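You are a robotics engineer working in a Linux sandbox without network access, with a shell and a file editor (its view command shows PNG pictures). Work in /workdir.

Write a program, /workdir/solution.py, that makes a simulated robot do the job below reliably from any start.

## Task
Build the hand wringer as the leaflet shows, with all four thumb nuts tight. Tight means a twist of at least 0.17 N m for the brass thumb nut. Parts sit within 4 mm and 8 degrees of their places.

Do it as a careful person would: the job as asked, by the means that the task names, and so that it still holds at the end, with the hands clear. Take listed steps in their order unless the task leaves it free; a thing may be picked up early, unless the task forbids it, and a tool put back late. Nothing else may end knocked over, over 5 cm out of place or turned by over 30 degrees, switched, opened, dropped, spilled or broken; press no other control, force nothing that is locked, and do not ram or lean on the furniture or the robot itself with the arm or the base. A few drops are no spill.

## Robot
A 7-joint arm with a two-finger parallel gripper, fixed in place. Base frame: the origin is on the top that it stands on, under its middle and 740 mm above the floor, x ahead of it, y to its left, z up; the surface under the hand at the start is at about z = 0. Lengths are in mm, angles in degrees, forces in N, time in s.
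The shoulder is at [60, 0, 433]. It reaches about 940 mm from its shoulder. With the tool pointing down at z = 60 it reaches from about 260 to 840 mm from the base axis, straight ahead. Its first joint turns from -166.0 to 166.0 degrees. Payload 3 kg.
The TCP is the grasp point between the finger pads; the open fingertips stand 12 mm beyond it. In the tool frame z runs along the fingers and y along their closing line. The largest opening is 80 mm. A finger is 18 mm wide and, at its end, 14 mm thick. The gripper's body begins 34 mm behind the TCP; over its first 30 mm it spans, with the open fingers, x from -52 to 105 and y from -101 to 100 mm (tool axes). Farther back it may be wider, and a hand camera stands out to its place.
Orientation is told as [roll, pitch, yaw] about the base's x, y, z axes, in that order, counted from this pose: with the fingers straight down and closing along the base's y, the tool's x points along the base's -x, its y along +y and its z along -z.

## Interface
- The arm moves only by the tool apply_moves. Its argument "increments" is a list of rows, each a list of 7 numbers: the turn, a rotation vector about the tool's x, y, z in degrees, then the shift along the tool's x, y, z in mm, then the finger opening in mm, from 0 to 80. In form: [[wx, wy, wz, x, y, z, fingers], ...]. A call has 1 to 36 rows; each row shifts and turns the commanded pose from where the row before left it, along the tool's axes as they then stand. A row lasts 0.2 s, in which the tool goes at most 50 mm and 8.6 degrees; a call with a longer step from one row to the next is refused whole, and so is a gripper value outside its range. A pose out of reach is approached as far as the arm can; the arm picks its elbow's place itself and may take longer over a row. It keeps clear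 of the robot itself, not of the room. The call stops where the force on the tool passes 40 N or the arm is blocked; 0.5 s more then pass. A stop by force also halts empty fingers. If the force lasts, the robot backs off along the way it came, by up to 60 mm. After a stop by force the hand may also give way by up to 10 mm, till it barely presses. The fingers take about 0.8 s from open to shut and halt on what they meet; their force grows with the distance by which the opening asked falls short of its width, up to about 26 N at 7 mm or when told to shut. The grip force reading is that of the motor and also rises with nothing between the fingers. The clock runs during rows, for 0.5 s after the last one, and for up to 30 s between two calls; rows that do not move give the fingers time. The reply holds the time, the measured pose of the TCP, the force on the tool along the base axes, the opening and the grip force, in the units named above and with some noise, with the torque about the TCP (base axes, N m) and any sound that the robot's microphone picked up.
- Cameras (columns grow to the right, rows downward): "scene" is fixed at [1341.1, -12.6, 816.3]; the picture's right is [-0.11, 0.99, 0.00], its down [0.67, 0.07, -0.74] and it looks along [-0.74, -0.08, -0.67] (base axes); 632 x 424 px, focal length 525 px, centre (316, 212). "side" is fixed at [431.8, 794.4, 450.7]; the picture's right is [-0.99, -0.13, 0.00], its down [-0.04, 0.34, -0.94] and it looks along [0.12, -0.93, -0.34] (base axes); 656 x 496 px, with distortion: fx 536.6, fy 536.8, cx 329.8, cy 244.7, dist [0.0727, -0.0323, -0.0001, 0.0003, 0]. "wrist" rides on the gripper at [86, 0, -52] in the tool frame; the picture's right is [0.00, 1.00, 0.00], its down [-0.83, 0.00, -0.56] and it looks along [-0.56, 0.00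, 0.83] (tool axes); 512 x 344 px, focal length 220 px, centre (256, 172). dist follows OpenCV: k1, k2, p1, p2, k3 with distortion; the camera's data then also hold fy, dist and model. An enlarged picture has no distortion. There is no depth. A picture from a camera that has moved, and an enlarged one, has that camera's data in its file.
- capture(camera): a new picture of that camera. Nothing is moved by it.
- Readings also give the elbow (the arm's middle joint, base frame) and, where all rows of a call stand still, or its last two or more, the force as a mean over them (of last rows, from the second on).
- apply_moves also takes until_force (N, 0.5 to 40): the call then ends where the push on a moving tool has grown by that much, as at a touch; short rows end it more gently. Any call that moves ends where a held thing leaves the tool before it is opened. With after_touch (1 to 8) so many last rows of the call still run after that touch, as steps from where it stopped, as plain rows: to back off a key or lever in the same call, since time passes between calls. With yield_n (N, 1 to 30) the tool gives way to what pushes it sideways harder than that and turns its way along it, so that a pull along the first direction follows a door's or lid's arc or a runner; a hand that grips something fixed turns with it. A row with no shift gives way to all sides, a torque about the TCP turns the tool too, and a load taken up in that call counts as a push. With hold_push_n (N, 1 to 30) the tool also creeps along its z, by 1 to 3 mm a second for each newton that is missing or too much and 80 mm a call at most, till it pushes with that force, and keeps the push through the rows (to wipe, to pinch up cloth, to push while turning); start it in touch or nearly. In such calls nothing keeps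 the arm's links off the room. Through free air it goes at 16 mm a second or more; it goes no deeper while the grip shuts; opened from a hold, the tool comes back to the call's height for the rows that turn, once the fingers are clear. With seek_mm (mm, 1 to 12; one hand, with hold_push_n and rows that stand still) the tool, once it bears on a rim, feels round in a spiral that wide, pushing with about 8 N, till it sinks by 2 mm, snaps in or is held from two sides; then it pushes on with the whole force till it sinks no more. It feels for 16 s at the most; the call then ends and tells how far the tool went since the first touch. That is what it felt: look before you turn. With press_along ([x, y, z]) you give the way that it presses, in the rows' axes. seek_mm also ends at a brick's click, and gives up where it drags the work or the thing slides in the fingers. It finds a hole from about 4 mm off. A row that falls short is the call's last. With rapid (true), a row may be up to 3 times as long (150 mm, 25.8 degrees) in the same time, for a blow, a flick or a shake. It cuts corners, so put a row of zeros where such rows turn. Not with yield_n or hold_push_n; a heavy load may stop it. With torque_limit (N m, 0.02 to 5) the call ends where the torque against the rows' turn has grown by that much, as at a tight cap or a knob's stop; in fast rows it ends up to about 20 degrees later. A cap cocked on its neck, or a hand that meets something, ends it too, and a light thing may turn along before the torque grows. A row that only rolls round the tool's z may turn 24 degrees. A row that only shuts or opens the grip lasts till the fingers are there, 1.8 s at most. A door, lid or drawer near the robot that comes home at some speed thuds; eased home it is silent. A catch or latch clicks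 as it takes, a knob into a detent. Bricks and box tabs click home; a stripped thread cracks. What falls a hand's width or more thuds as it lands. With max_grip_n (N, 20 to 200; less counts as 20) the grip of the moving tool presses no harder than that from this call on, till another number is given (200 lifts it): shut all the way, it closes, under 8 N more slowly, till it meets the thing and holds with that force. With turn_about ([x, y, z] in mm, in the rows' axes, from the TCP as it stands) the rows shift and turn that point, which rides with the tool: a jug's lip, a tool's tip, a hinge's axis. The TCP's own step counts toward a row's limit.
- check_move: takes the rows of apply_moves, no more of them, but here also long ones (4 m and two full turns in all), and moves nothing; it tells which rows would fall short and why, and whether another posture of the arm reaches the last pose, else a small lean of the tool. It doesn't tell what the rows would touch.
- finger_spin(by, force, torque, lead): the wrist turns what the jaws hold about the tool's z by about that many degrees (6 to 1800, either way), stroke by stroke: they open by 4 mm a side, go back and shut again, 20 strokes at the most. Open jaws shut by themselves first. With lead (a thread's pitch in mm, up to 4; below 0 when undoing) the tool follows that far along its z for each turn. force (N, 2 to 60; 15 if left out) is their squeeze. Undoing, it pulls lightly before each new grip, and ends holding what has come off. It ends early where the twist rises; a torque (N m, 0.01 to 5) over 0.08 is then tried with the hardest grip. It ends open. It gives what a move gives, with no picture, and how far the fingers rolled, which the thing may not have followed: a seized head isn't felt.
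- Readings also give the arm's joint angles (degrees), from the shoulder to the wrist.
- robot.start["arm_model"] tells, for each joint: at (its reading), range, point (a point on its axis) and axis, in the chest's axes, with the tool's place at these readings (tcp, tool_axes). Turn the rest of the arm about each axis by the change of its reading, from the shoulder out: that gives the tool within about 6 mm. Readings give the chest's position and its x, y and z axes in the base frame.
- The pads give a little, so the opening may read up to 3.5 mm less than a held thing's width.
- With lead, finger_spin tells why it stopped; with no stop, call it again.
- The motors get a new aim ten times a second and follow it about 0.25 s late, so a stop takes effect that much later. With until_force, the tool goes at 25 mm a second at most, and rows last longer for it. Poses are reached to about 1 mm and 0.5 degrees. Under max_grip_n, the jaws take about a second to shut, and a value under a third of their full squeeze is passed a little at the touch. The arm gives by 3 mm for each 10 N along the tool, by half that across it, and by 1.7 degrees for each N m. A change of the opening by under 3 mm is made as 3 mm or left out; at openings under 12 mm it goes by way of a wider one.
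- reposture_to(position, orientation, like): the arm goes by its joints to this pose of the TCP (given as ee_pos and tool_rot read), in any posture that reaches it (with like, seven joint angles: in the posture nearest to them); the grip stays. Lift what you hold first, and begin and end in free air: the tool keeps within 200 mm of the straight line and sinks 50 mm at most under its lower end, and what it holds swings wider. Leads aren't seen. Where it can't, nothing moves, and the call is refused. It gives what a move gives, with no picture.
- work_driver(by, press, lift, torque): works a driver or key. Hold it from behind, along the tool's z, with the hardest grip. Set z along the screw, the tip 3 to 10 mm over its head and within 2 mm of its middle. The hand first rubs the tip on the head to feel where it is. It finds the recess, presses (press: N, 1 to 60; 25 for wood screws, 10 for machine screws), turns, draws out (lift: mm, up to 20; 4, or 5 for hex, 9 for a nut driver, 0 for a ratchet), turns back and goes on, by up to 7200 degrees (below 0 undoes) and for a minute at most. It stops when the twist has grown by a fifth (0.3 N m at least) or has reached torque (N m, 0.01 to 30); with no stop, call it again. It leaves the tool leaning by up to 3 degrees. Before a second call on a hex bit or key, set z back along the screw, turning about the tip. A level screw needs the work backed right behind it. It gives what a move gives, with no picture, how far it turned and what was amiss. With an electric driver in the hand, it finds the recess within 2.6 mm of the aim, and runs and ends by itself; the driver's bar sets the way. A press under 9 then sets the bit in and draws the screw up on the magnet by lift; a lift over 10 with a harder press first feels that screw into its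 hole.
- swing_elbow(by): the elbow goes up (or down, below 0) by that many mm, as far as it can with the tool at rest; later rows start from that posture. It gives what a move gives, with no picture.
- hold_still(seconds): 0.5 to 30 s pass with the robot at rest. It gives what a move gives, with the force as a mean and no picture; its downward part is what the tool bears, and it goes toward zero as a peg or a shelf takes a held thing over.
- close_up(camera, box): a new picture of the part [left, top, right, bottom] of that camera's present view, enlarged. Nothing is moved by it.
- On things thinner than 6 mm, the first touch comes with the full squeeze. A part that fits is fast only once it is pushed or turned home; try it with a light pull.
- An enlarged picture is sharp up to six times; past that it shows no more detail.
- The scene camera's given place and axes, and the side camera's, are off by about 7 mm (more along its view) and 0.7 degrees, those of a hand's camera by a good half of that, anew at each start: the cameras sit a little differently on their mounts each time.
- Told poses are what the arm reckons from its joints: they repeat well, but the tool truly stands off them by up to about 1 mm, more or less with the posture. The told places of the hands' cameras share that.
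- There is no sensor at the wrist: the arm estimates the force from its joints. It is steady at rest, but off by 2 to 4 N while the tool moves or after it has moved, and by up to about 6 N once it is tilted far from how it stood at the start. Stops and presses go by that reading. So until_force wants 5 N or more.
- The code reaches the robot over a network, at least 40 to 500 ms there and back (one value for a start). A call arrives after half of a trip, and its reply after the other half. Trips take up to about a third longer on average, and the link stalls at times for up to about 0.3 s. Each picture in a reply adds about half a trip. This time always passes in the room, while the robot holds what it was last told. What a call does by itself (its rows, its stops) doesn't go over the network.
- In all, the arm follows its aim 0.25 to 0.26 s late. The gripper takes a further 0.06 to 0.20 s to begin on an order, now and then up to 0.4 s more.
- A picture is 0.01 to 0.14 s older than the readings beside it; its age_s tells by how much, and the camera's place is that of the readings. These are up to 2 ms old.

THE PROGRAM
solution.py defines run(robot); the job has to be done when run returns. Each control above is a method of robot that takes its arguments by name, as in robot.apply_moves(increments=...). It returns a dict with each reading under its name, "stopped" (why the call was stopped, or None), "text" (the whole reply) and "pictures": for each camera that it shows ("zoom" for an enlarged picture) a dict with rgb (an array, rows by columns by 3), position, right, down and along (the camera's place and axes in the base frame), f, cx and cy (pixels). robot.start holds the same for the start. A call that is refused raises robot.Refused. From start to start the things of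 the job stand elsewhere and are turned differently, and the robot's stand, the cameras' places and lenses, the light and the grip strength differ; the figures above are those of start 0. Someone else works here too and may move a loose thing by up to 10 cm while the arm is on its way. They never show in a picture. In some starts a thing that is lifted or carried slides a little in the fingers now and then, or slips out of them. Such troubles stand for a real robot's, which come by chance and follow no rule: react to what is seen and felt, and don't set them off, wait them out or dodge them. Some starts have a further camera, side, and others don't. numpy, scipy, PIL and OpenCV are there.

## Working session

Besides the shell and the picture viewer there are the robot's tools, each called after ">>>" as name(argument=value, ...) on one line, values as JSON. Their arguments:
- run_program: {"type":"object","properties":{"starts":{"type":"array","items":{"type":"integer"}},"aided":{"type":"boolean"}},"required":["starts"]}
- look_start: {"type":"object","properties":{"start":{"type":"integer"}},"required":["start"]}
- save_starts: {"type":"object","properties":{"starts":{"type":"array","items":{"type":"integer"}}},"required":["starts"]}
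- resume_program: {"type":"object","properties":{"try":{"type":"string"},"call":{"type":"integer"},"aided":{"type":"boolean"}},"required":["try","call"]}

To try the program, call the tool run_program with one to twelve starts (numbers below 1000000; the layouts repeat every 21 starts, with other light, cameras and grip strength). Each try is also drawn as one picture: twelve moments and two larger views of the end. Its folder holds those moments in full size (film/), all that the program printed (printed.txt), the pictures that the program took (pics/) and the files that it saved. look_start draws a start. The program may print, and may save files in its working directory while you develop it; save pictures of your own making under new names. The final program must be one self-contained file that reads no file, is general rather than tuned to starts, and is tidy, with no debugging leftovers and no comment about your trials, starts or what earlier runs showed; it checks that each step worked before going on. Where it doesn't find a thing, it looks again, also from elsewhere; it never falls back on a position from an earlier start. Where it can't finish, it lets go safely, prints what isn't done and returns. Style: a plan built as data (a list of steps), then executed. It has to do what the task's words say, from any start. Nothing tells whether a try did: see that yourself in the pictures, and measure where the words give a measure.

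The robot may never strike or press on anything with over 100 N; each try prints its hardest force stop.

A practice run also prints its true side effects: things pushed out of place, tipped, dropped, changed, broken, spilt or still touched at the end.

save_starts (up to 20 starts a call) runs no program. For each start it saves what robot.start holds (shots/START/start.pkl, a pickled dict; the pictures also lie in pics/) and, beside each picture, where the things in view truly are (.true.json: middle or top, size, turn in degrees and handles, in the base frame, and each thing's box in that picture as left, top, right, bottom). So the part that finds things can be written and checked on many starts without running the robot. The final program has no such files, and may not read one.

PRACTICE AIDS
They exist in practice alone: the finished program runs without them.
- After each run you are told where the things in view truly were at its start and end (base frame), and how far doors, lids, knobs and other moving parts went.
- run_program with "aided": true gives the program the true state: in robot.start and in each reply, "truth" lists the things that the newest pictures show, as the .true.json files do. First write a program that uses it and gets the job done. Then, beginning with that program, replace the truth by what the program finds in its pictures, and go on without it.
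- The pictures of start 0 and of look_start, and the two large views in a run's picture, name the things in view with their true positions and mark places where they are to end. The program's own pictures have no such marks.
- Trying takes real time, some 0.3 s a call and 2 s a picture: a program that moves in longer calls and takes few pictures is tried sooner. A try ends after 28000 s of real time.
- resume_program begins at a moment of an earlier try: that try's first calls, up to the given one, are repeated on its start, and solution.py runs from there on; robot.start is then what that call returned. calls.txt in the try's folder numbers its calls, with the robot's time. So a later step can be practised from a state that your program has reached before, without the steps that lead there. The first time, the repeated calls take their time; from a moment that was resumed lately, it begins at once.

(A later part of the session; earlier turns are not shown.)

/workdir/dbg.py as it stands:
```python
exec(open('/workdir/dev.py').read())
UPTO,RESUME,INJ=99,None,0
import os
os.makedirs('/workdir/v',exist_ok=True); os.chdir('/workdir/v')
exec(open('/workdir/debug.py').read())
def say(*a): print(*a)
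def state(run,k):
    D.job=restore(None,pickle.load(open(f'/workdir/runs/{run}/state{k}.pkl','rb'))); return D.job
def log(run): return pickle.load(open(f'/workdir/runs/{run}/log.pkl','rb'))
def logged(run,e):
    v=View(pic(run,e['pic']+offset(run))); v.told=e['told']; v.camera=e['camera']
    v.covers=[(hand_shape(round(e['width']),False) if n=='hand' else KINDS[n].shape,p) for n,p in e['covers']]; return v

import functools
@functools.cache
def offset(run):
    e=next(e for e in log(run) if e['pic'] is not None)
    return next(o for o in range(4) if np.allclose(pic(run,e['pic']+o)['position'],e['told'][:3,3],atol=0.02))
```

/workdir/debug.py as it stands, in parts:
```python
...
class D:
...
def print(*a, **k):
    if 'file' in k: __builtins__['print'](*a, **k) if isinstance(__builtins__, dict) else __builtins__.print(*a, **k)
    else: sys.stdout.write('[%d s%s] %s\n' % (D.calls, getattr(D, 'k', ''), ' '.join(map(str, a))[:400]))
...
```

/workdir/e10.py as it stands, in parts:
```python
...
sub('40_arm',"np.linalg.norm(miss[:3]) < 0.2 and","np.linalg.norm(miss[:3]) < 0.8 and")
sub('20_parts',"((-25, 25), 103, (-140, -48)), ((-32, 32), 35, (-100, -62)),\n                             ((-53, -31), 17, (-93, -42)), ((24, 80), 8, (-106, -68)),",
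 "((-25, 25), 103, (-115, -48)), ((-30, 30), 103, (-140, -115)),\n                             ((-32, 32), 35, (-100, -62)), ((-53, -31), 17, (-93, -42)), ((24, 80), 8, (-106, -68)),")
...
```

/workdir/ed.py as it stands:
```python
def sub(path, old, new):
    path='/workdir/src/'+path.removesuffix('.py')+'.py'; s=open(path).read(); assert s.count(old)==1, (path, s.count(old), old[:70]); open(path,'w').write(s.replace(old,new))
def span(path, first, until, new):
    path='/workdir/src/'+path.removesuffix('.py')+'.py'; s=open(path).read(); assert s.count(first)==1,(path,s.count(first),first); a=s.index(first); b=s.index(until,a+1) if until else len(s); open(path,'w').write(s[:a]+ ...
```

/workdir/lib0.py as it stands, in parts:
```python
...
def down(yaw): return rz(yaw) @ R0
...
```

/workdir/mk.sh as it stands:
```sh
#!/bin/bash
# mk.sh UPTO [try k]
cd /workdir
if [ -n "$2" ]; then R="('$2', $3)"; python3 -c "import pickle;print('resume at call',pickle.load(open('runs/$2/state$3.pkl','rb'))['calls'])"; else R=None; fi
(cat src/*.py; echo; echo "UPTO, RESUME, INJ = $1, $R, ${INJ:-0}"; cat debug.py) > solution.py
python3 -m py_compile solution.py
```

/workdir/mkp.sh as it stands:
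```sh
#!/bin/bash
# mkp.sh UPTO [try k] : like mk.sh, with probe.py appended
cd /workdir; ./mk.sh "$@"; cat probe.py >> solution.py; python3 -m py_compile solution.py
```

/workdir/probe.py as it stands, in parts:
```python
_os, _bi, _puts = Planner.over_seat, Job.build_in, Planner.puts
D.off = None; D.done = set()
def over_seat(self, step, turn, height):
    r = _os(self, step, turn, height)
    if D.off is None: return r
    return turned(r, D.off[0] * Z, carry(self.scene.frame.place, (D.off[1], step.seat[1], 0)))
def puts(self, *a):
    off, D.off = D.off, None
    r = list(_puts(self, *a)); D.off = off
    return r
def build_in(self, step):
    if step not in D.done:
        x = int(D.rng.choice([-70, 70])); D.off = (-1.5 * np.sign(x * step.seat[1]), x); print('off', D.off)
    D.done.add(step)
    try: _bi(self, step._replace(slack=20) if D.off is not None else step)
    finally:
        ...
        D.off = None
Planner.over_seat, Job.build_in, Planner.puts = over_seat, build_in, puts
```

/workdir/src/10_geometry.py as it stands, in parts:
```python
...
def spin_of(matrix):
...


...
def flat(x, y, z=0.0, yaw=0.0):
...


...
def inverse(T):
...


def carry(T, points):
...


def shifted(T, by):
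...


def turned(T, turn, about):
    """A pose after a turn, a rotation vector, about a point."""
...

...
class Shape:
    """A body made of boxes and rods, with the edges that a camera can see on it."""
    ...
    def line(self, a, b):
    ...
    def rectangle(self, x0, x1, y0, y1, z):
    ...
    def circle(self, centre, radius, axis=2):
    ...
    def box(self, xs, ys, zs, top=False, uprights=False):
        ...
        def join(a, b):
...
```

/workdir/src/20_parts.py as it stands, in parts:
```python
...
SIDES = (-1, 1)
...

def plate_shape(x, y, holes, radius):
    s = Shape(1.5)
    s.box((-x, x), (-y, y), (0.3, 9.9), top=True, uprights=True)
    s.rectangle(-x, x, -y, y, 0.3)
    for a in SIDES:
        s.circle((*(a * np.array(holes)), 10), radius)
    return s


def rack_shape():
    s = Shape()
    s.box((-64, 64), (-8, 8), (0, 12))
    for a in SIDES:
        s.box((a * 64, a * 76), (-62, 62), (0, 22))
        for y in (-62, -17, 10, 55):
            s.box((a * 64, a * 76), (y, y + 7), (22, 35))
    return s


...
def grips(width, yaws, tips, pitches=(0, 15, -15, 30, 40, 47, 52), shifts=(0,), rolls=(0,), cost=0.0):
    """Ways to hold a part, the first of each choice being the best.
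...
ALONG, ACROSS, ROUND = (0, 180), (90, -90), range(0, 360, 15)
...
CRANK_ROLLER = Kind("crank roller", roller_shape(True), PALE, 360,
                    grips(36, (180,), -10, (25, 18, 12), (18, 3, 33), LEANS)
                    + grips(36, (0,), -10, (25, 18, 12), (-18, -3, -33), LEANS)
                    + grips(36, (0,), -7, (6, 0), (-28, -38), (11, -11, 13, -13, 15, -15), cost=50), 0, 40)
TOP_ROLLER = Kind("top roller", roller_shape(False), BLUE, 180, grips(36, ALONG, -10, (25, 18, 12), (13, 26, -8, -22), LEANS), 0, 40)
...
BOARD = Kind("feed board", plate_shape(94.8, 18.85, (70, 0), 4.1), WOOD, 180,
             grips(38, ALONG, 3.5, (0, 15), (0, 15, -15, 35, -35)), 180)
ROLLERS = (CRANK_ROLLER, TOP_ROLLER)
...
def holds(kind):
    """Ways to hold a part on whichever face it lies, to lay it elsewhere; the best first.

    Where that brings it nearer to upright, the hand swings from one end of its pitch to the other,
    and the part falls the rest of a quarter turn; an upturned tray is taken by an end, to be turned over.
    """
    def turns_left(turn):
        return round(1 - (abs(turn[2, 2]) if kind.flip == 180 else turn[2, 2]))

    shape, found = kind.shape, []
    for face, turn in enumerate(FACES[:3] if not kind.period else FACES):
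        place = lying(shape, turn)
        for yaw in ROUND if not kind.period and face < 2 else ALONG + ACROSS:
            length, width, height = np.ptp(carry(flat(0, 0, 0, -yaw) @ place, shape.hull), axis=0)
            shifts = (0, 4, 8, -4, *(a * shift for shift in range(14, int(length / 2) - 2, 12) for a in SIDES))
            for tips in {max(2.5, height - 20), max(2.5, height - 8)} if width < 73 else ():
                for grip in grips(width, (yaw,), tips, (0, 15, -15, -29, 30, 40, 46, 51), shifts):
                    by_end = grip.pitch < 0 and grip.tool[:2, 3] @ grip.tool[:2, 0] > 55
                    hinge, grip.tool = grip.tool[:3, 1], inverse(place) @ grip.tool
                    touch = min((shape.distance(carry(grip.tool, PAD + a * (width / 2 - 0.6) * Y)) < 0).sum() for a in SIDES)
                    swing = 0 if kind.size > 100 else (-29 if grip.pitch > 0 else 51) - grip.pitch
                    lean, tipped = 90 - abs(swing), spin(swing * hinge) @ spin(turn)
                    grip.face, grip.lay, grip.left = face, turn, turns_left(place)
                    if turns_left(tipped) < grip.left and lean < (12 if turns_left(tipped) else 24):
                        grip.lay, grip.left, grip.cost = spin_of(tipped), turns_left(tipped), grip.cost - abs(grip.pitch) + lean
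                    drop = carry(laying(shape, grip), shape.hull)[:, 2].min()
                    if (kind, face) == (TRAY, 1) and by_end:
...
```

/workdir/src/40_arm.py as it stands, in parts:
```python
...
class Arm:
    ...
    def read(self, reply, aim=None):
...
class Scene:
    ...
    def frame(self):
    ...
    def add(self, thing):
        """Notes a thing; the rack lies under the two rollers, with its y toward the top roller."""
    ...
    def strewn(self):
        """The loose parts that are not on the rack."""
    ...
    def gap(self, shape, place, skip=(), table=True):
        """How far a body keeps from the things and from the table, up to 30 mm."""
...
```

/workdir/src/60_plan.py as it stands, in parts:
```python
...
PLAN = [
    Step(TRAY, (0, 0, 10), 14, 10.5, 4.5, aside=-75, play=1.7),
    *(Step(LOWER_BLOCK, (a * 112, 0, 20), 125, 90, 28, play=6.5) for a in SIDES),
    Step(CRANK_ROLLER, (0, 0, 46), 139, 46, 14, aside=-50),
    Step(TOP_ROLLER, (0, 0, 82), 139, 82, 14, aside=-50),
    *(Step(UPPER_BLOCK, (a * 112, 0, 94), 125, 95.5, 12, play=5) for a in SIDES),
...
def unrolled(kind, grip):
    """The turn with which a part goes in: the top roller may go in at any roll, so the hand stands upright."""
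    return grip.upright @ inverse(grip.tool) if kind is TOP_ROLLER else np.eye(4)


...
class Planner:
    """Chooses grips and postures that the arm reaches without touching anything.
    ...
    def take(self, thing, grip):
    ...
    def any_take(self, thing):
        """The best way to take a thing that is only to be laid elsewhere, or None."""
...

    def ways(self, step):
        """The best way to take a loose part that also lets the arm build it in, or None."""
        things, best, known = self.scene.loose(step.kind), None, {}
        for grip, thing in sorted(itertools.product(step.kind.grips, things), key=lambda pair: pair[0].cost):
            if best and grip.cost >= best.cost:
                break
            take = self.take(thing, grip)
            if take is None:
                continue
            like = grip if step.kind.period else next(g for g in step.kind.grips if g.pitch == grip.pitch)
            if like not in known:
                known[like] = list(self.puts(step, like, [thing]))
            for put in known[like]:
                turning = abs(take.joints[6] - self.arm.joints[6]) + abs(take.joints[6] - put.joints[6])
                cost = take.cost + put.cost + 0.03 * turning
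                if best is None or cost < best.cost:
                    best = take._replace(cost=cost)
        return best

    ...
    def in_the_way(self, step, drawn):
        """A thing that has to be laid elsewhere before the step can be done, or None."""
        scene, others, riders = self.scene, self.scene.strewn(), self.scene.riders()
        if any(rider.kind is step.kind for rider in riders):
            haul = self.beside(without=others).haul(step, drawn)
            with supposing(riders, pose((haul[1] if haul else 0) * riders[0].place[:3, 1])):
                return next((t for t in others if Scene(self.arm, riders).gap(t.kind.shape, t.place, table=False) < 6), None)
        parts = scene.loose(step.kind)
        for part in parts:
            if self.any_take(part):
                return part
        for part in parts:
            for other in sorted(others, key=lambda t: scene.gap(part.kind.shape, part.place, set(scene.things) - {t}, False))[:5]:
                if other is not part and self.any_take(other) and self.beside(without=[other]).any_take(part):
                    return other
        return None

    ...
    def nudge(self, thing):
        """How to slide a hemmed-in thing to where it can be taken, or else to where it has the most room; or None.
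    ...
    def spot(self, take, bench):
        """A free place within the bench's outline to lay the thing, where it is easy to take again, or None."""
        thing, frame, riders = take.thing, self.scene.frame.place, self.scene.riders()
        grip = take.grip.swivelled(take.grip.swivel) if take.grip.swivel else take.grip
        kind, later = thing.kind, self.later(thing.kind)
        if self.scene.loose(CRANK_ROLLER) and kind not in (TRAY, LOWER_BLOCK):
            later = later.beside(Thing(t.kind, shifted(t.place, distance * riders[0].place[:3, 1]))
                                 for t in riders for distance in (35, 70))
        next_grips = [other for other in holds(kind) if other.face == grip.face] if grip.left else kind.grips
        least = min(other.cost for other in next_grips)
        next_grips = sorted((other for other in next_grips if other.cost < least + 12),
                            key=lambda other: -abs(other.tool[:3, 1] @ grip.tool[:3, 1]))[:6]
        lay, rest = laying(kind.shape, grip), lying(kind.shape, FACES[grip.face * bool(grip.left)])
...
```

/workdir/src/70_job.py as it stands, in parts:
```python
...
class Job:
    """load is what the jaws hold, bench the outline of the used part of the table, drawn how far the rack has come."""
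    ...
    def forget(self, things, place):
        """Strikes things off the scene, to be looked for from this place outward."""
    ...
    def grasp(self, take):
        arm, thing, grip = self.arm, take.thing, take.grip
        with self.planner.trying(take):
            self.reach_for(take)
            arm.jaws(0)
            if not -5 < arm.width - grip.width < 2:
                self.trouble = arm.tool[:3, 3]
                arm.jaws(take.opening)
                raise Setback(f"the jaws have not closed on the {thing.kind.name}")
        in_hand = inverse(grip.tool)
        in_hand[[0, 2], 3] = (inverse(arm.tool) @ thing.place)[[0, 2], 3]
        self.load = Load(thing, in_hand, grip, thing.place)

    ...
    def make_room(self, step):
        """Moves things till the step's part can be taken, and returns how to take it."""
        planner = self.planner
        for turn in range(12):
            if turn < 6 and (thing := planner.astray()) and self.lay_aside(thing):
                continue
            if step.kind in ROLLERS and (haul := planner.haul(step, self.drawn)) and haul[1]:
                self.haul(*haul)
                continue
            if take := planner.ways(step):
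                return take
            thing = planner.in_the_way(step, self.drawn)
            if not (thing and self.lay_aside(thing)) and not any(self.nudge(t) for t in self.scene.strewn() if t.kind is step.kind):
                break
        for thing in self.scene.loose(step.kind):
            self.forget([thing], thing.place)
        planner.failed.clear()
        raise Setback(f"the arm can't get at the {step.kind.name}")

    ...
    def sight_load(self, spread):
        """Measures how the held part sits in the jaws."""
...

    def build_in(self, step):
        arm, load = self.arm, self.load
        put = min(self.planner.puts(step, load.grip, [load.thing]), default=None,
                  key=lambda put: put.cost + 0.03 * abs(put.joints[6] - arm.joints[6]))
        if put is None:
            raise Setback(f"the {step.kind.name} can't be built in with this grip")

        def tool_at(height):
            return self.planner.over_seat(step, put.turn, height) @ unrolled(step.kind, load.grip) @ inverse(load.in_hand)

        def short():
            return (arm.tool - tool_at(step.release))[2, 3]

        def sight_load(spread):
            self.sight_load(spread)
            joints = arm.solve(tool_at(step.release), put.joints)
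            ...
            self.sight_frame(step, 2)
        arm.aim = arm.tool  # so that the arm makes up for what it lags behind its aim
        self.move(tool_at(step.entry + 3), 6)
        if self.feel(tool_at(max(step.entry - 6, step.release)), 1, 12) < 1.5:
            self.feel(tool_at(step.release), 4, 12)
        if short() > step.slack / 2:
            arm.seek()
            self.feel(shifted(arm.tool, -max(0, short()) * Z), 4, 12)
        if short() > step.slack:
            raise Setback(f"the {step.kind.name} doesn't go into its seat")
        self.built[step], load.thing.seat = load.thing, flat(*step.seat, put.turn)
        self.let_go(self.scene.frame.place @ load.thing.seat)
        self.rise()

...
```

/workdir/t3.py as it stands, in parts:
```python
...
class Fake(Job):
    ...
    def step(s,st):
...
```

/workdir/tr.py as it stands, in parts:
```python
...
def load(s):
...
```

```bash
cd /workdir; sed -n 1,254p src/10_geometry.py; sed -n 200,307p src/40_arm.py
```

```text
"""Builds the hand wringer that the leaflet shows.

Every part is a small model of boxes and rods. The models are fitted to the wrist camera's pictures to
find the parts, on the table and in the jaws, and they keep the arm's moves clear of everything.
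"""
import collections
import contextlib
import functools
import itertools
from dataclasses import dataclass
from typing import NamedTuple

import cv2
import numpy as np
from scipy.optimize import least_squares
from scipy.spatial import ConvexHull
from scipy.spatial.transform import Rotation

# ---------------------------------------------------------------- poses (4 x 4, mm and degrees)

X, Y, Z = np.eye(3)
DOWN = np.diag([-1.0, 1.0, -1.0])


def unit(vector):
    return vector / np.linalg.norm(vector)


def spin(vector):
    """The rotation matrix of a rotation vector in degrees."""
    return cv2.Rodrigues(np.radians(np.asarray(vector, float)))[0]


def spin_of(matrix):
    return Rotation.from_matrix(matrix[:3, :3]).as_rotvec(degrees=True)


def pose(at=(0, 0, 0), turn=None):
    T = np.eye(4)
    T[:3, 3] = at
    if turn is not None:
        T[:3, :3] = turn
    return T


def flat(x, y, z=0.0, yaw=0.0):
    return pose((x, y, z), spin(yaw * Z))


def twist(v):
    return pose(v[:3], spin(v[3:6]))


def inverse(T):
    return pose(-T[:3, :3].T @ T[:3, 3], T[:3, :3].T)


def carry(T, points):
    return np.asarray(points, float) @ T[:3, :3].T + T[:3, 3]


def shifted(T, by):
    return pose(T[:3, 3] + by, T[:3, :3])


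def turned(T, turn, about):
    """A pose after a turn, a rotation vector, about a point."""
    return pose(about + spin(turn) @ (T[:3, 3] - about), spin(turn) @ T[:3, :3])


def yaw_of(T):
    return np.degrees(np.arctan2(T[1, 0], T[0, 0]))


def levelled(T, z):
    return flat(T[0, 3], T[1, 3], z, yaw_of(T))


def wrap(angle, period=360.0):
    return (angle + period / 2) % period - period / 2


def apart(A, B):
    """The distance and the angle between two poses."""
    return np.linalg.norm(A[:3, 3] - B[:3, 3]), np.linalg.norm(spin_of(inverse(A) @ B))


def between(A, B, share):
    return pose(A[:3, 3] + share * (B[:3, 3] - A[:3, 3]), A[:3, :3] @ spin(share * spin_of(inverse(A) @ B)))


class Shape:
    """A body made of boxes and rods, with the edges that a camera can see on it."""

    def __init__(self, step=1.5):
        self.step = step
        self.boxes, self.rods, self.outlined = [], [], []
        self.points, self.tangents = np.zeros((0, 3)), np.zeros((0, 3))

    def _add(self, points, tangents):
        self.points = np.vstack([self.points, points])
        self.tangents = np.vstack([self.tangents, np.broadcast_to(tangents, points.shape)])

    def _along(self, a, b):
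        length = np.linalg.norm(b - a)
        count = int(np.clip(length / self.step, 1, 10 + length / (4 * self.step)))
        return a + np.outer((np.arange(count) + 0.75) / (count + 0.5), b - a), (b - a) / length

    def line(self, a, b):
        self._add(*self._along(np.array(a, float), np.array(b, float)))

    def rectangle(self, x0, x1, y0, y1, z):
        corners = [(x0, y0, z), (x1, y0, z), (x1, y1, z), (x0, y1, z)]
        for k in range(4):
            self.line(corners[k - 1], corners[k])

    def circle(self, centre, radius, axis=2):
        angle = np.linspace(0, 2 * np.pi, max(16, int(2 * np.pi * radius / self.step)), endpoint=False)
        u, v = np.eye(3)[(axis + 1) % 3], np.eye(3)[(axis + 2) % 3]
        cos, sin = np.cos(angle)[:, None], np.sin(angle)[:, None]
        self._add(np.array(centre) + radius * (cos * u + sin * v), cos * v - sin * u)

    def box(self, xs, ys, zs, top=False, uprights=False):
        self.boxes.append(np.sort([xs, ys, zs], axis=1).T.astype(float))
        if top:
            self.rectangle(*xs, *ys, zs[1])
        if uprights:
            for x in xs:
                for y in ys:
                    self.line((x, y, zs[0]), (x, y, zs[1]))

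    def bar(self, xs, ys, zs, inset, drop):
        """A box whose upper and lower edges are chamfered."""
        (x0, x1), (y0, y1) = sorted(xs), sorted(ys)
        self.box(xs, ys, (zs[0] + drop, zs[1] - drop), top=True, uprights=True)
        self.box((x0 + inset, x1 - inset), (y0 + inset, y1 - inset), zs, top=True)
        self.rectangle(x0, x1, y0, y1, zs[0] + drop)
        self.rectangle(x0 + inset, x1 - inset, y0 + inset, y1 - inset, zs[0])

    def rod(self, start, axis, length, radius, outline=True):
        """A cylinder that runs from start along one of the body's axes."""
        rod = (np.array(start, float) + min(length, 0) * np.eye(3)[axis], axis, abs(length), radius)
        self.rods.append(rod)
        if outline:
            self.outlined.append(rod)

    def skin(self):
        """Points spread over the body's surfaces."""
        def spread(low, high):
            return np.linspace(low, high, int(np.clip((high - low) / 3.5 + 2, 2, 36)))

        points = []
        for low, high in self.boxes:
            grid = np.stack(np.meshgrid(*map(spread, low, high)), -1).reshape(-1, 3)
            points.append(grid[((grid == low) | (grid == high)).any(1)])
        for start, axis, length, radius in self.rods:
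            u, v, w = np.roll(np.eye(3), -axis - 1, 0)
            angle = spread(0, 2 * np.pi * radius)[:, None] / radius
            ring = radius * (np.cos(angle) * u + np.sin(angle) * v)
            points += [start + ring + h * w for h in spread(0, length)]
            points += [start + ring / 2 + h * w for h in (0, length)]
        return np.vstack(points)

    def hull(self):
        """The points at which the body stands out farthest."""
        return self.skin[ConvexHull(self.skin).vertices]

    def core(self):
        """Points inside the body."""
        points = np.random.default_rng(0).uniform(self.corners[0], self.corners[-1], (6000, 3))
        return points[self.distance(points) < -1][:400]

    def corners(self):
        """The corners of the box round the whole body."""
        return np.array(list(itertools.product(*zip(self.skin.min(0), self.skin.max(0)))))

    @property
    def middle(self):
        """The point of the body's z axis at half its height."""
        return self.corners.mean(0) * Z

    def edges(self, eye):
        """Edge points and their directions, with the outlines of the rods as seen from eye."""
        points, tangents = [self.points], [self.tangents]
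        for start, axis, length, radius in self.outlined:
            e = np.eye(3)[axis]
            u = (eye - start) * (1 - e)
            distance = max(np.linalg.norm(u), 1e-6)
            cos = min(radius / distance, 1.0)
            for side in (-1, 1):
                a = start + radius / distance * (cos * u + side * np.sqrt(1 - cos * cos) * np.cross(e, u))
                line, tangent = self._along(a, a + length * e)
                points.append(line)
                tangents.append(np.broadcast_to(tangent, line.shape))
        return np.vstack(points), np.vstack(tangents)

    def hides(self, points, eye, slack=0.25):
        """Which of the points this body covers, seen from eye; both in the body's frame."""
        way = eye - points
        way = np.where(np.abs(way) < 1e-9, 1e-9, way)
        hidden = np.zeros(len(points), bool)
        for low, high in self.boxes:
            a, b = (low + slack - points) / way, (high - slack - points) / way
            hidden |= np.maximum(np.minimum(a, b).max(1), 0) < np.minimum(np.maximum(a, b).min(1), 1)
        for start, axis, length, radius in self.rods:
            across = np.arange(3) != axis
            p, w = (points - start)[:, across], way[:, across]
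            ww, pw = (w * w).sum(1), (p * w).sum(1)
            square = pw * pw - ww * ((p * p).sum(1) - (radius - slack) ** 2)
            root = np.sqrt(np.maximum(square, 0))
            a = (start[axis] + slack - points[:, axis]) / way[:, axis]
            b = a + (length - 2 * slack) / way[:, axis]
            enter = np.maximum(np.maximum(np.minimum(a, b), (-pw - root) / ww), 0)
            hidden |= (square > 0) & (enter < np.minimum(np.minimum(np.maximum(a, b), (root - pw) / ww), 1))
        return hidden

    def solids(self):
        """Boxes and rods alike: the order of their axes, their middles, their half sizes and their radii."""
        solids = [((0, 1, 2), (low + high) / 2, (high - low) / 2, 0) for low, high in self.boxes]
        for start, axis, length, radius in self.rods:
            order = np.roll((0, 1, 2), -axis - 1)
            solids.append((order, start[order] + length / 2 * Z, length / 2 * Z, radius))
        order, *sizes = map(np.array, zip(*solids))
        return order.T, *(size.T[..., None].astype(np.float32) for size in sizes)

    def distance(self, points):
        """The signed distance of each point from the body."""
        def join(a, b):
            return np.sqrt(np.maximum(a, 0) ** 2 + np.maximum(b, 0) ** 2) + np.minimum(np.maximum(a, b), 0)

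        order, middles, halves, radii = self.solids
        u, v, w = np.abs(points.T.astype(np.float32)[order] - middles) - halves
        return join(join(u, v) - radii, w).min(0)

    def patches(self):
        """The skin in patches that reach 14 mm from their middles: the middles, and the patch of each point."""
        cells, patch = np.unique(np.round(self.skin / 16), axis=0, return_inverse=True)
        return 16 * cells, patch.ravel()

    def gap(self, other, place, most):
        """How far another body at this place in the body's frame keeps from it, up to most."""
        corners = carry(place, other.corners)
        if (corners.max(0) < self.corners[0] - most).any() or (corners.min(0) > self.corners[-1] + most).any():
            return most
        middles, patch = other.patches
        rough = self.distance(carry(place, middles))
        near = rough - 14 < min(most, rough.min() + 14)
        return self.distance(carry(place, other.skin[near[patch]])).min(initial=most)

    def move(self, thing, place):
        """Notes a new place of a thing, and of what lies on it or under it."""
        motion, riders = place @ inverse(thing.place), self.riders()
        for other in riders if thing in riders else [thing]:
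            other.place = motion @ other.place

    def move_frame(self, place):
        self.frame.place = place
        for thing in self.things:
            if thing.seat is not None:
                thing.place = place @ thing.seat

    def look_alikes(self, view, kind):
        """The pixels of a view that known things take up which may show a kind's colour."""
        mask = np.zeros(view.rgb.shape[:2], bool)
        for thing in self.things:
            if thing.kind.colour is kind.colour or thing.kind in (STAND, LEAFLET) or (thing.kind, kind) == (CRANK_ROLLER, BOARD):
                mask |= view.silhouette(thing.kind.shape, thing.place, 1)
        return mask

    def distance(self, points):
        """How far each point keeps from the things and from the table."""
        return np.min([points[:, 2]] + [t.kind.shape.distance(carry(inverse(t.place), points)) for t in self.things], 0)

    def gap(self, shape, place, skip=(), table=True):
        """How far a body keeps from the things and from the table, up to 30 mm."""
        gap = min(30.0, carry(place, shape.hull)[:, 2].min()) if table else 30.0
        into = inverse(place)
        for thing in self.things:
            if thing not in skip and gap > -1:
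                gap = shape.gap(thing.kind.shape, into @ thing.place, gap)
        return gap

    def elbow_room(self, joints):
        """How far the elbow and the forearm keep from the table, the stand, the frame, the leaflet and the wall behind it."""
        balls = self.arm.balls(joints)
        gaps = [balls[:, 2].min() - 20, STAND.shape.distance(balls[1:5]).min() + 12]
        gaps += [FRAME.shape.distance(carry(inverse(frame.place), balls[1:5])).min() for frame in self.all_of(FRAME)]
        for leaflet in self.all_of(LEAFLET):
            points = carry(inverse(leaflet.place), balls)
            gaps += [LEAFLET.shape.distance(points).min(), WALL - points[:, 1].max()]
        return min(gaps) - LINK_RADIUS

    def clearance(self, joints, opening, load=None):
        """How far the arm, the hand and the load keep from everything."""
        tool, skip = self.arm.forward(joints)[0], [load.thing] if load else []
        gap = min(self.elbow_room(joints), self.gap(hand_shape(round(opening)), tool, skip))
        return min(gap, self.gap(load.thing.kind.shape, tool @ load.in_hand, skip)) if load else gap

    def climb(self, joints, height, room):
        """Postures on a way of straight lines from this one up to the height, or None; room tells a posture's clearance."""
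        arm = self.arm
        tool = arm.forward(joints)[0]
        outward = unit((tool[:3, 3] - arm.points[0]) * (1, 1, 0))
        rise, wanted = (height - tool[2, 3]) * Z, min(10, room(joints) - 1)
        bends = [(), (rise / 3,), (rise * 2 / 3,), (-60 * tool[:3, 2],), (40 * outward,), (80 * outward,)]
        rolls = (0, 45 * np.sign(arm.mid_roll - joints[6])) if abs(arm.mid_roll - joints[6]) > 90 else (0,)
        for roll, bend, out in itertools.product(rolls, bends, (0, 40, 80, 130)):
            if bend and bend[0] @ outward > out + 1:
                continue
            top = shifted(tool, rise + out * outward) @ flat(0, 0, 0, roll)
            corners, postures = [tool, *(shifted(tool, shift) for shift in bend), top], [joints]
            for a, b in zip(corners, corners[1:]):
                count, q = int(apart(a, b)[0] / 12) + 1, postures[-1]
                for k in range(count):
                    q = arm.solve(between(a, b, (k + 1) / count), q)
                    if q is None or room(q) < wanted:
                        break
                else:
                    postures.append(q)
                    continue
                break
            else:
                return postures
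        return None

    def route(self, goal, opening, load=None):
        """A way to the goal posture: postures to slide up through, and postures to swing to and slide down through."""
        arm = self.arm

        def room(joints):
            return self.clearance(joints, opening, load)

        @functools.cache
        def column(end, height):
            joints = (arm.joints, goal)[end]
            if not height:
                return [joints] if room(joints) > 14 else None
            return self.climb(joints, height, room) if arm.forward(joints)[0][2, 3] < height - 20 else None

        def swing_is_free(a, b, sag):
            floor = min(arm.forward(a)[0][2, 3], arm.forward(b)[0][2, 3]) - sag
            count = int(np.abs((b - a) * (1, 1, 1, 1, 0.6, 0.6, 0.4)).max() / 1.5) + 2
            ends = np.array([room(a), room(b)])
            for share in sorted(np.arange(1, count) / count, key=lambda s: abs(s - 0.5)):
                joints = a + share * (b - a)
                wanted = min(22, (ends - 2 + count * np.array([share, 1 - share])).min())
                if arm.forward(joints)[0][2, 3] < floor or arm.height(joints) > HEADROOM + 4 or room(joints) < wanted:
                    return False
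            return True

        pairs = sorted(itertools.product((0, 215, 290, 370), repeat=2), key=lambda pair: (max(pair), sum(pair)))
        for sag, heights in itertools.product((40, 120), pairs):
            up, down = column(0, heights[0]), column(1, heights[1])
            if up and down and swing_is_free(up[-1], down[-1], sag):
                return up[1:], down[::-1]
        return None
```

```bash
cd /workdir; cp -r src src_bak14; python3 - <<'E'
from ed import *
span('20_parts','def plate_shape','def rack_shape','''def plate_shape(x, y, holes, radius):
    s = Shape(1.5)
    (u, v), r, zs = holes, radius + 0.9, (0.3, 9.9)
    s.box((r - u, u - r) if u else (-x, x), (r - v, v - r) if v else (-y, y), zs)
    for a, z in zip(SIDES, zs):
        s.box((a * (u + r), a * x), (-y, y), zs)
        s.box((-x, x), (a * (v + r), a * y), zs)
        s.rectangle(-x, x, -y, y, z)
        s.circle((a * u, a * v, 10), radius)
        for b in SIDES:
            s.line(*((a * x, b * y, z) for z in zs))
    return s


''')
sub('20_parts','''grips(38, ALONG, 3.5, (0, 15), (0, 15, -15, 35, -35)), 180)''','''grips(38, ALONG, 3.5, (0, 15), (0, 15, -15, 35, -35)) + grips(38, ALONG, 3.5, (0,), rolls=(13, -13, 16, -16), cost=40), 180)''')
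sub('20_parts','''hinge, grip.tool = grip.tool[:3, 1], inverse(place) @ grip.tool''','''hinge = grip.tool[:3, 1]
                    grip.tool = grip.upright = inverse(place) @ grip.tool''')
sub('60_plan','''    """The turn with which a part goes in: the top roller may go in at any roll, so the hand stands upright."""
    return grip.upright @ inverse(grip.tool) if kind is TOP_ROLLER else np.eye(4)''','''    """The turn with which a part goes in: the hand stands upright, but for the crank roller, whose handle has to hang down."""
    return np.eye(4) if kind is CRANK_ROLLER else grip.upright @ inverse(grip.tool)''')
sub('60_plan','''    def ways(self, step):
        """The best way to take a loose part that also lets the arm build it in, or None."""
        things, best, known = self.scene.loose(step.kind), None, {}''','''    def parts(self, step):
        """The loose parts that may be taken for a step: one that lies amiss on its seat, or else any."""
        shape, loose, into = step.kind.shape, self.scene.loose(step.kind), inverse(self.over_seat(step, 0, step.release))
        return [part for part in loose if shape.gap(shape, into @ part.place, 2) < 2] or loose

    def ways(self, step):
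        """The best way to take a loose part that also lets the arm build it in, or None."""
        things, best, known = self.parts(step), None, {}''')
sub('60_plan','''        parts = scene.loose(step.kind)
        for part in parts:
            if self.any_take''','''        parts = self.parts(step)
        for part in parts:
            if self.any_take''')
sub('70_job','''not any(self.nudge(t) for t in self.scene.strewn() if t.kind is step.kind):''','''not any(self.nudge(part) for part in planner.parts(step) if not part.racked):''')
sub('70_job','''        for thing in self.scene.loose(step.kind):
            self.forget([thing], thing.place)
        planner.failed''','''        for part in planner.parts(step):
            self.forget([part], part.place)
        planner.failed''')
sub('70_job','''        in_hand = inverse(grip.tool)
''','''        if thing.kind not in ROLLERS:  # the jaws set a flat part square between them
            grip = replace(grip, tool=grip.upright)
        in_hand = inverse(grip.tool)
''')
sub('10_geometry','from dataclasses import dataclass','from dataclasses import dataclass, replace')
sub('70_job','''        def short():
            return (arm.tool - tool_at(step.release))[2, 3]
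''','''        def short():
            """How far the part's higher end is over where it is to be let go."""
            ends = carry(load.in_hand, step.kind.shape.corners * X)
            return (carry(arm.tool, ends) - carry(tool_at(step.release), ends))[:, 2].max()
''')
sub('70_job','''        if short() > step.slack:
            raise''','''        if step.kind is BOARD:  # with one end on top of a pin, it swivels in the jaws and hardly holds the hand up
            self.sight_load(2)
        if short() > step.slack:
            raise''')
E
sed -n '/^def plate_shape/,/^def rack/p' src/20_parts.py; grep -n "def silhouette" -A16 src/30_vision.py
cat > q17.py <<'E'
exec(open('/workdir/dbg.py').read())
import glob
rng=np.random.default_rng(0)
for run in sorted(glob.glob('/workdir/runs/069_*'))[int(sys.argv[1])::2]:
    run=run.split('/')[-1]; out=[]
    for k in (15,16):
        for x,dy in ((70,3.5),(-70,3.5),(70,-3),(-70,-3),(0,2.5),(0,-2.5)):
            job=state(run,k); step=PLAN[k]; f=job.scene.frame.place; b=np.sign(step.seat[1])
            board=job.scene.loose(BOARD)[0]
            P=f@flat(*step.seat)
            if x:
                piv=carry(f,(-x,step.seat[1],48)); P=turned(P,f[:3,1]*-3.7*np.sign(x),piv); P=turned(P,Z*np.degrees(dy*b/(2*x)),piv)
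            else: P=shifted(P,9*Z+dy*b*f[:3,1])
            board.place=P
            t=job.planner.ways(step)
            out.append('-' if t is None else '%s%d/%d'%('' if t.thing is board else 'OTHER',abs(spin_of(t.grip.upright@inverse(t.grip.tool))[0]),t.opening))
    sys.stdout.write(run+' '+' '.join(out)+'\n')
E
export OMP_NUM_THREADS=1 OPENBLAS_NUM_THREADS=1; python3 q17.py 0 & python3 q17.py 1; wait
```

```text
def plate_shape(x, y, holes, radius):
    s = Shape(1.5)
    (u, v), r, zs = holes, radius + 0.9, (0.3, 9.9)
    s.box((r - u, u - r) if u else (-x, x), (r - v, v - r) if v else (-y, y), zs)
    for a, z in zip(SIDES, zs):
        s.box((a * (u + r), a * x), (-y, y), zs)
        s.box((-x, x), (a * (v + r), a * y), zs)
        s.rectangle(-x, x, -y, y, z)
        s.circle((a * u, a * v, 10), radius)
        for b in SIDES:
            s.line(*((a * x, b * y, z) for z in zs))
    return s


def rack_shape():
152:    def silhouette(self, shape, place, margin=0):
153-        """Which pixels the hull of a shape takes up, widened by margin pixels."""
154-        mask = np.zeros(self.rgb.shape[:2], np.uint8)
155-        outline = cv2.convexHull(np.clip(self.project(carry(place, shape.hull)), -5000, 5000).astype(np.int32))
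156-        cv2.fillPoly(mask, [outline], 1)
157-        cv2.polylines(mask, [outline], True, 1, 2 * margin + 1)
158-        return mask > 0
159-
160-
161-def grid(spans, step):
162-    """All shifts up to the spans, step apart."""
163-    return np.stack(np.meshgrid(*(step * np.arange(-int(s / step), int(s / step) + 1) for s in spans)), -1).reshape(-1, len(spans))
164-
165-
166-def rater(shape, view, near, shifts, step):
167-    """A function that tells how well the shape fits a view's edges and colour at a place, moved by each of the shifts."""
168-    into = inverse(view.camera)
069_start136 16/46 16/46 16/43 16/43 16/50 - 16/46 16/46 - - 16/50 16/43
069_start138 16/46 16/46 16/43 16/43 16/50 - 16/46 16/46 - - 16/50 16/43
069_start140 16/46 16/46 16/43 16/43 16/50 - 16/46 16/46 - - 16/50 16/43
069_start142 16/46 16/46 - - 16/50 16/43 16/46 16/46 16/43 16/43 16/50 -
069_start144 16/46 16/46 16/43 16/43 16/50 - 16/46 16/46 - - 16/50 16/43
069_start146 16/46 16/46 16/43 16/43 16/50 - 16/46 16/46 - - 16/50 16/43
069_start137 16/46 16/46 16/43 16/43 12/50 - 16/46 16/46 - - 16/50 16/43
069_start139 16/46 16/46 16/43 16/43 16/50 - 16/46 16/46 - - 16/50 16/43
069_start141 16/46 16/46 - - 16/50 16/43 16/46 16/46 16/43 16/43 16/50 -
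069_start143 - - - - - - 16/46 16/46 16/43 16/43 12/50 -
069_start145 16/46 16/46 - - 16/50 16/43 16/46 16/46 16/43 16/43 16/50 -
069_start147 16/46 16/46 16/43 16/43 16/50 - 16/46 16/46 - - 16/50 16/43
```

```bash
cd /workdir; python3 - <<'E'
from ed import *
sub('20_parts','''(0, 15, -15, 35, -35)) + grips(38, ALONG, 3.5, (0,), rolls=(13, -13, 16, -16), cost=40), 180)''','''(0, 15, -15, 35, -35))
             + grips(38, ALONG, 3.5, (0, 15), (0, 15, -15), (13, -13, 16, -16, 20, -20), cost=40), 180)''')
E
export OMP_NUM_THREADS=1 OPENBLAS_NUM_THREADS=1; python3 q17.py 0 & python3 q17.py 1; wait; ./mkp.sh 17 069_start138 15
```

```text
069_start137 20/50 20/50 20/46 20/46 12/50 20/43 20/50 20/50 20/46 20/46 16/50 16/43
069_start139 20/50 20/50 20/46 20/46 16/50 20/43 20/50 20/50 20/46 20/46 16/50 16/43
069_start141 20/50 20/50 20/46 20/46 16/50 16/43 20/50 20/50 20/46 20/46 16/50 20/43
069_start143 - - - - - - 20/50 20/50 20/46 20/46 12/50 20/43
069_start145 20/50 20/50 20/46 20/46 16/50 16/43 20/50 20/50 20/46 20/46 16/50 20/43
069_start147 16/46 20/50 20/46 20/46 16/50 20/43 20/50 20/50 20/46 20/46 16/50 16/43
069_start136 20/50 20/50 20/46 20/46 16/50 20/43 20/50 20/50 20/46 20/46 16/50 16/43
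069_start138 20/50 20/50 20/46 20/46 16/50 20/43 20/50 20/50 20/46 20/46 16/50 16/43
069_start140 16/46 16/46 16/43 20/46 16/50 20/43 20/50 20/50 20/46 20/46 16/50 16/43
069_start142 20/50 20/50 20/46 20/46 16/50 16/43 20/50 20/50 20/46 20/46 16/50 20/43
069_start144 20/50 20/50 20/46 20/46 16/50 20/43 20/50 20/50 20/46 20/46 16/50 16/43
069_start146 20/50 20/50 20/46 20/46 16/50 20/43 20/50 20/50 20/46 20/46 16/50 16/43
resume at call 626
```

```bash
cd /workdir; python3 - <<'E'
from ed import *
sub('20_parts','''(0, 15, -15, 35, -35))
             + grips(38, ALONG, 3.5, (0, 15), (0, 15, -15), (13, -13, 16, -16, 20, -20), cost=40), 180)''','''(0, 15, -15, 35, -35)), 180)''')
sub('60_plan','''    """The turn with which a part goes in: the hand stands upright, but for the crank roller, whose handle has to hang down."""
    return np.eye(4) if kind is CRANK_ROLLER else grip.upright @ inverse(grip.tool)''','''    """The turn with which a part goes in: the top roller may go in at any roll, so the hand stands upright."""
    return grip.upright @ inverse(grip.tool) if kind is TOP_ROLLER else np.eye(4)''')
sub('20_parts','''    shape, found = kind.shape, []
    for face''','''    shape, found = kind.shape, []
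    for roll in (13, 17, 21) if kind is BOARD else ():
        found += grips(38, ALONG, 6.5 - 19 * np.sin(np.radians(roll)), (0, 15, -15, 30), (0, 20, -20), (roll, -roll), cost=60)
    for face''')
sub('20_parts','''an upturned tray is taken by an end, to be turned over.
''','''an upturned tray is taken by an end, to be turned over.
    For a board beside the rollers, the hand leans away from them.
''')
sub('20_parts','''@functools.cache
def holds''','''def squared(kind, grip):
    """What a grip becomes as the jaws shut, which set a flat part square between them."""
    return grip if kind in ROLLERS else replace(grip, tool=grip.upright)


@functools.cache
def holds''')
sub('70_job','''        if thing.kind not in ROLLERS:  # the jaws set a flat part square between them
            grip = replace(grip, tool=grip.upright)
''','')
sub('70_job','''arm, thing, grip = self.arm, take.thing, take.grip
        with''','''arm, thing, grip = self.arm, take.thing, squared(take.thing.kind, take.grip)
        with''')
sub('60_plan','''if take.grip.swivel else take.grip
''','''if take.grip.swivel else squared(thing.kind, take.grip)
''')
E
cat > q17.py <<'E'
exec(open('/workdir/dbg.py').read())
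import glob
rng=np.random.default_rng(0)
for run in sorted(glob.glob('/workdir/runs/069_*'))[int(sys.argv[1])::2]:
    run=run.split('/')[-1]; out=[]; t0=time.time()
    for k in (15,16):
        for x,dy in ((70,3.5),(-70,3.5),(70,-3),(-70,-3),(0,2.5),(0,-2.5)):
            job=state(run,k); step=PLAN[k]; f=job.scene.frame.place; b=np.sign(step.seat[1])
            board=job.scene.loose(BOARD)[0]
            P=f@flat(*step.seat)
            if x:
                piv=carry(f,(-x,step.seat[1],48)); P=turned(P,f[:3,1]*-3.7*np.sign(x),piv); P=turned(P,Z*np.degrees(dy*b/(2*x)),piv)
            else: P=shifted(P,9*Z+dy*b*f[:3,1])
            board.place=P
            assert job.planner.parts(step)==[board]
            t=job.planner.any_take(board)
            s=t and x==70 and dy>0 and job.planner.spot(t,job.bench) is None
            out.append('-' if t is None else '%s%.0f/%d'%('NOSPOT' if s else '',abs(spin_of(t.grip.upright@inverse(t.grip.tool))[0]),t.opening))
    sys.stdout.write(run+' '+' '.join(out)+' %.0fs\n'%(time.time()-t0))
E
export OMP_NUM_THREADS=1 OPENBLAS_NUM_THREADS=1; python3 q17.py 0 & python3 q17.py 1; wait
```

```text
069_start136 21/50 21/50 21/46 21/46 17/50 21/43 21/50 21/50 21/46 21/46 17/50 21/46 13s
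069_start138 21/50 21/50 21/46 21/46 17/50 21/43 21/50 21/50 21/46 21/46 17/50 21/46 12s
069_start140 17/46 17/46 21/43 21/46 17/50 21/43 21/50 21/50 21/46 21/46 17/50 21/46 13s
069_start142 21/50 21/50 21/46 21/46 17/50 21/46 21/50 21/50 21/46 21/46 17/50 21/43 14s
069_start144 21/50 21/50 21/46 21/46 17/50 21/43 21/50 21/50 21/46 21/46 17/50 21/46 13s
069_start146 21/50 21/50 21/46 21/46 17/50 21/43 21/50 21/50 21/46 21/46 17/50 21/46 13s
069_start137 21/50 21/50 21/46 21/46 17/50 21/43 21/50 21/50 21/46 21/46 17/50 21/46 15s
069_start139 21/50 21/50 21/46 21/46 17/50 21/43 21/50 21/50 21/46 21/46 17/50 21/46 12s
069_start141 21/50 21/50 21/46 21/46 17/50 21/46 21/50 21/50 21/46 21/46 17/50 21/43 13s
069_start143 - - - - - - 21/50 21/50 21/46 21/46 17/50 21/43 16s
069_start145 21/50 21/50 21/46 21/46 17/50 21/46 21/50 21/50 21/46 21/46 17/50 21/43 13s
069_start147 17/46 21/50 21/46 21/46 17/50 21/43 21/50 21/50 21/46 21/46 17/50 21/46 14s
```

```bash
cd /workdir; sed -i 's/^def build_in(self, step):/def build_in(self, step):/' probe.py; cat > probe.py <<'E'
_os, _bi, _puts = Planner.over_seat, Job.build_in, Planner.puts
D.off = None; D.done = set()
def over_seat(self, step, turn, height):
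    r = _os(self, step, turn, height)
    if D.off is None: return r
    return turned(r, D.off[0] * Z, carry(self.scene.frame.place, (D.off[1], step.seat[1], 0)))
def puts(self, *a):
    off, D.off = D.off, None
    r = list(_puts(self, *a)); D.off = off
    return r
def build_in(self, step):
    other = step
    if step not in D.done:
        x = int(D.rng.choice([-70, 70])); D.off = (-1.5 * np.sign(x * step.seat[1]), x); print('off', D.off)
        if D.k == FORCE: other = step._replace(slack=20)
    D.done.add(step)
    try: _bi(self, other)
    finally:
        if other is not step and other in self.built: self.built[step] = self.built.pop(other)
        D.off = None
Planner.over_seat, Job.build_in, Planner.puts = over_seat, build_in, puts
FORCE = 15
E
./mkp.sh 17 069_start138 15
```

```text
resume at call 626
```

>>> resume_program(try="069_start138", call=626, aided=true)

```text
start 138: the program ran to its end; ended at 1649 s after 158 calls; force stops 0; side effects: none; picture: runs/072_start138/film.png
truly, at the start (base frame, mm): wringer frame middle [439.0, -237.0, 75.0], turned 125.0 degrees; drip tray middle [256.0, 130.0, 7.0], turned -118.0 degrees; crank roller middle [776.0, -416.0, 40.0], turned -133.0 degrees; top roller middle [742.0, -346.0, 40.0], turned -133.0 degrees; lower block middle [444.0, -3.0, 7.0], turned 136.0 degrees; upper block middle [389.0, 13.0, 11.0], turned 161.0 degrees; rubber buffer middle [409.0, 86.0, 8.0], turned 126.0 degrees; cheek yoke middle [310.0, -7.0, 5.0], turned -114.0 degrees; feed board middle [658.0, -131.0, 5.0], turned 124.0 degrees; lower block middle [469.0, 82.0, 7.0], turned 130.0 degrees; upper block middle [344.0, 44.0, 11.0], turned 122.0 degrees; rubber buffer middle [335.0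, 96.0, 8.0], turned 145.0 degrees; cheek yoke middle [256.0, -22.0, 5.0], turned -140.0 degrees; feed board middle [600.0, -177.0, 5.0], turned 135.0 degrees; brass thumb nut middle [219.0, -141.0, 7.0], turned 164.0 degrees; brass thumb nut middle [294.0, -95.0, 7.0], turned 115.0 degrees
truly, at the end (base frame, mm): wringer frame middle [439.0, -237.0, 75.0], turned 125.0 degrees; drip tray middle [438.0, -237.0, 17.0], turned 125.0 degrees; crank roller middle [422.0, -214.0, 46.0], turned 125.0 degrees; top roller middle [438.0, -237.0, 82.0], turned 125.0 degrees; lower block middle [503.0, -329.0, 27.0], turned 125.0 degrees; upper block middle [502.0, -329.0, 105.0], turned 125.0 degrees; rubber buffer middle [502.0, -329.0, 115.0], turned 127.0 degrees; cheek yoke middle [502.0, -329.0, 130.0], turned -55.0 degrees; feed board middle [394.0, -268.0, 53.0], turned 125.0 degrees; lower block middle [374.0, -145.0, 27.0], turned 125.0 degrees; upper block middle [374.0, -145.0, 105.0], turned 125.0 degrees; rubber buffer middle [374.0, -145.0, 115.0], turned -165.0 degrees; cheek yoke middle [375.0, -146.0, 130.0], turned -55.0 degrees; feed board middle [482.0, -206.0, 53.0], turned 125.0 degrees; brass thumb nut middle [482.0, -343.0, 142.0], turned -152.0 degrees; brass thumb nut middle [354.0, -159.0, 142.0], turned -98.0 degrees
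[634 s15] off (np.float64(-1.5), 70)
[664 s15] Setback: the feed board doesn't sit in its seat.
[744 s16] off (np.float64(1.5), 70)
[760 s16] Setback: the feed board doesn't go into its seat.
[784 s16] DONE
[784 s16] calls 784 real 352
```

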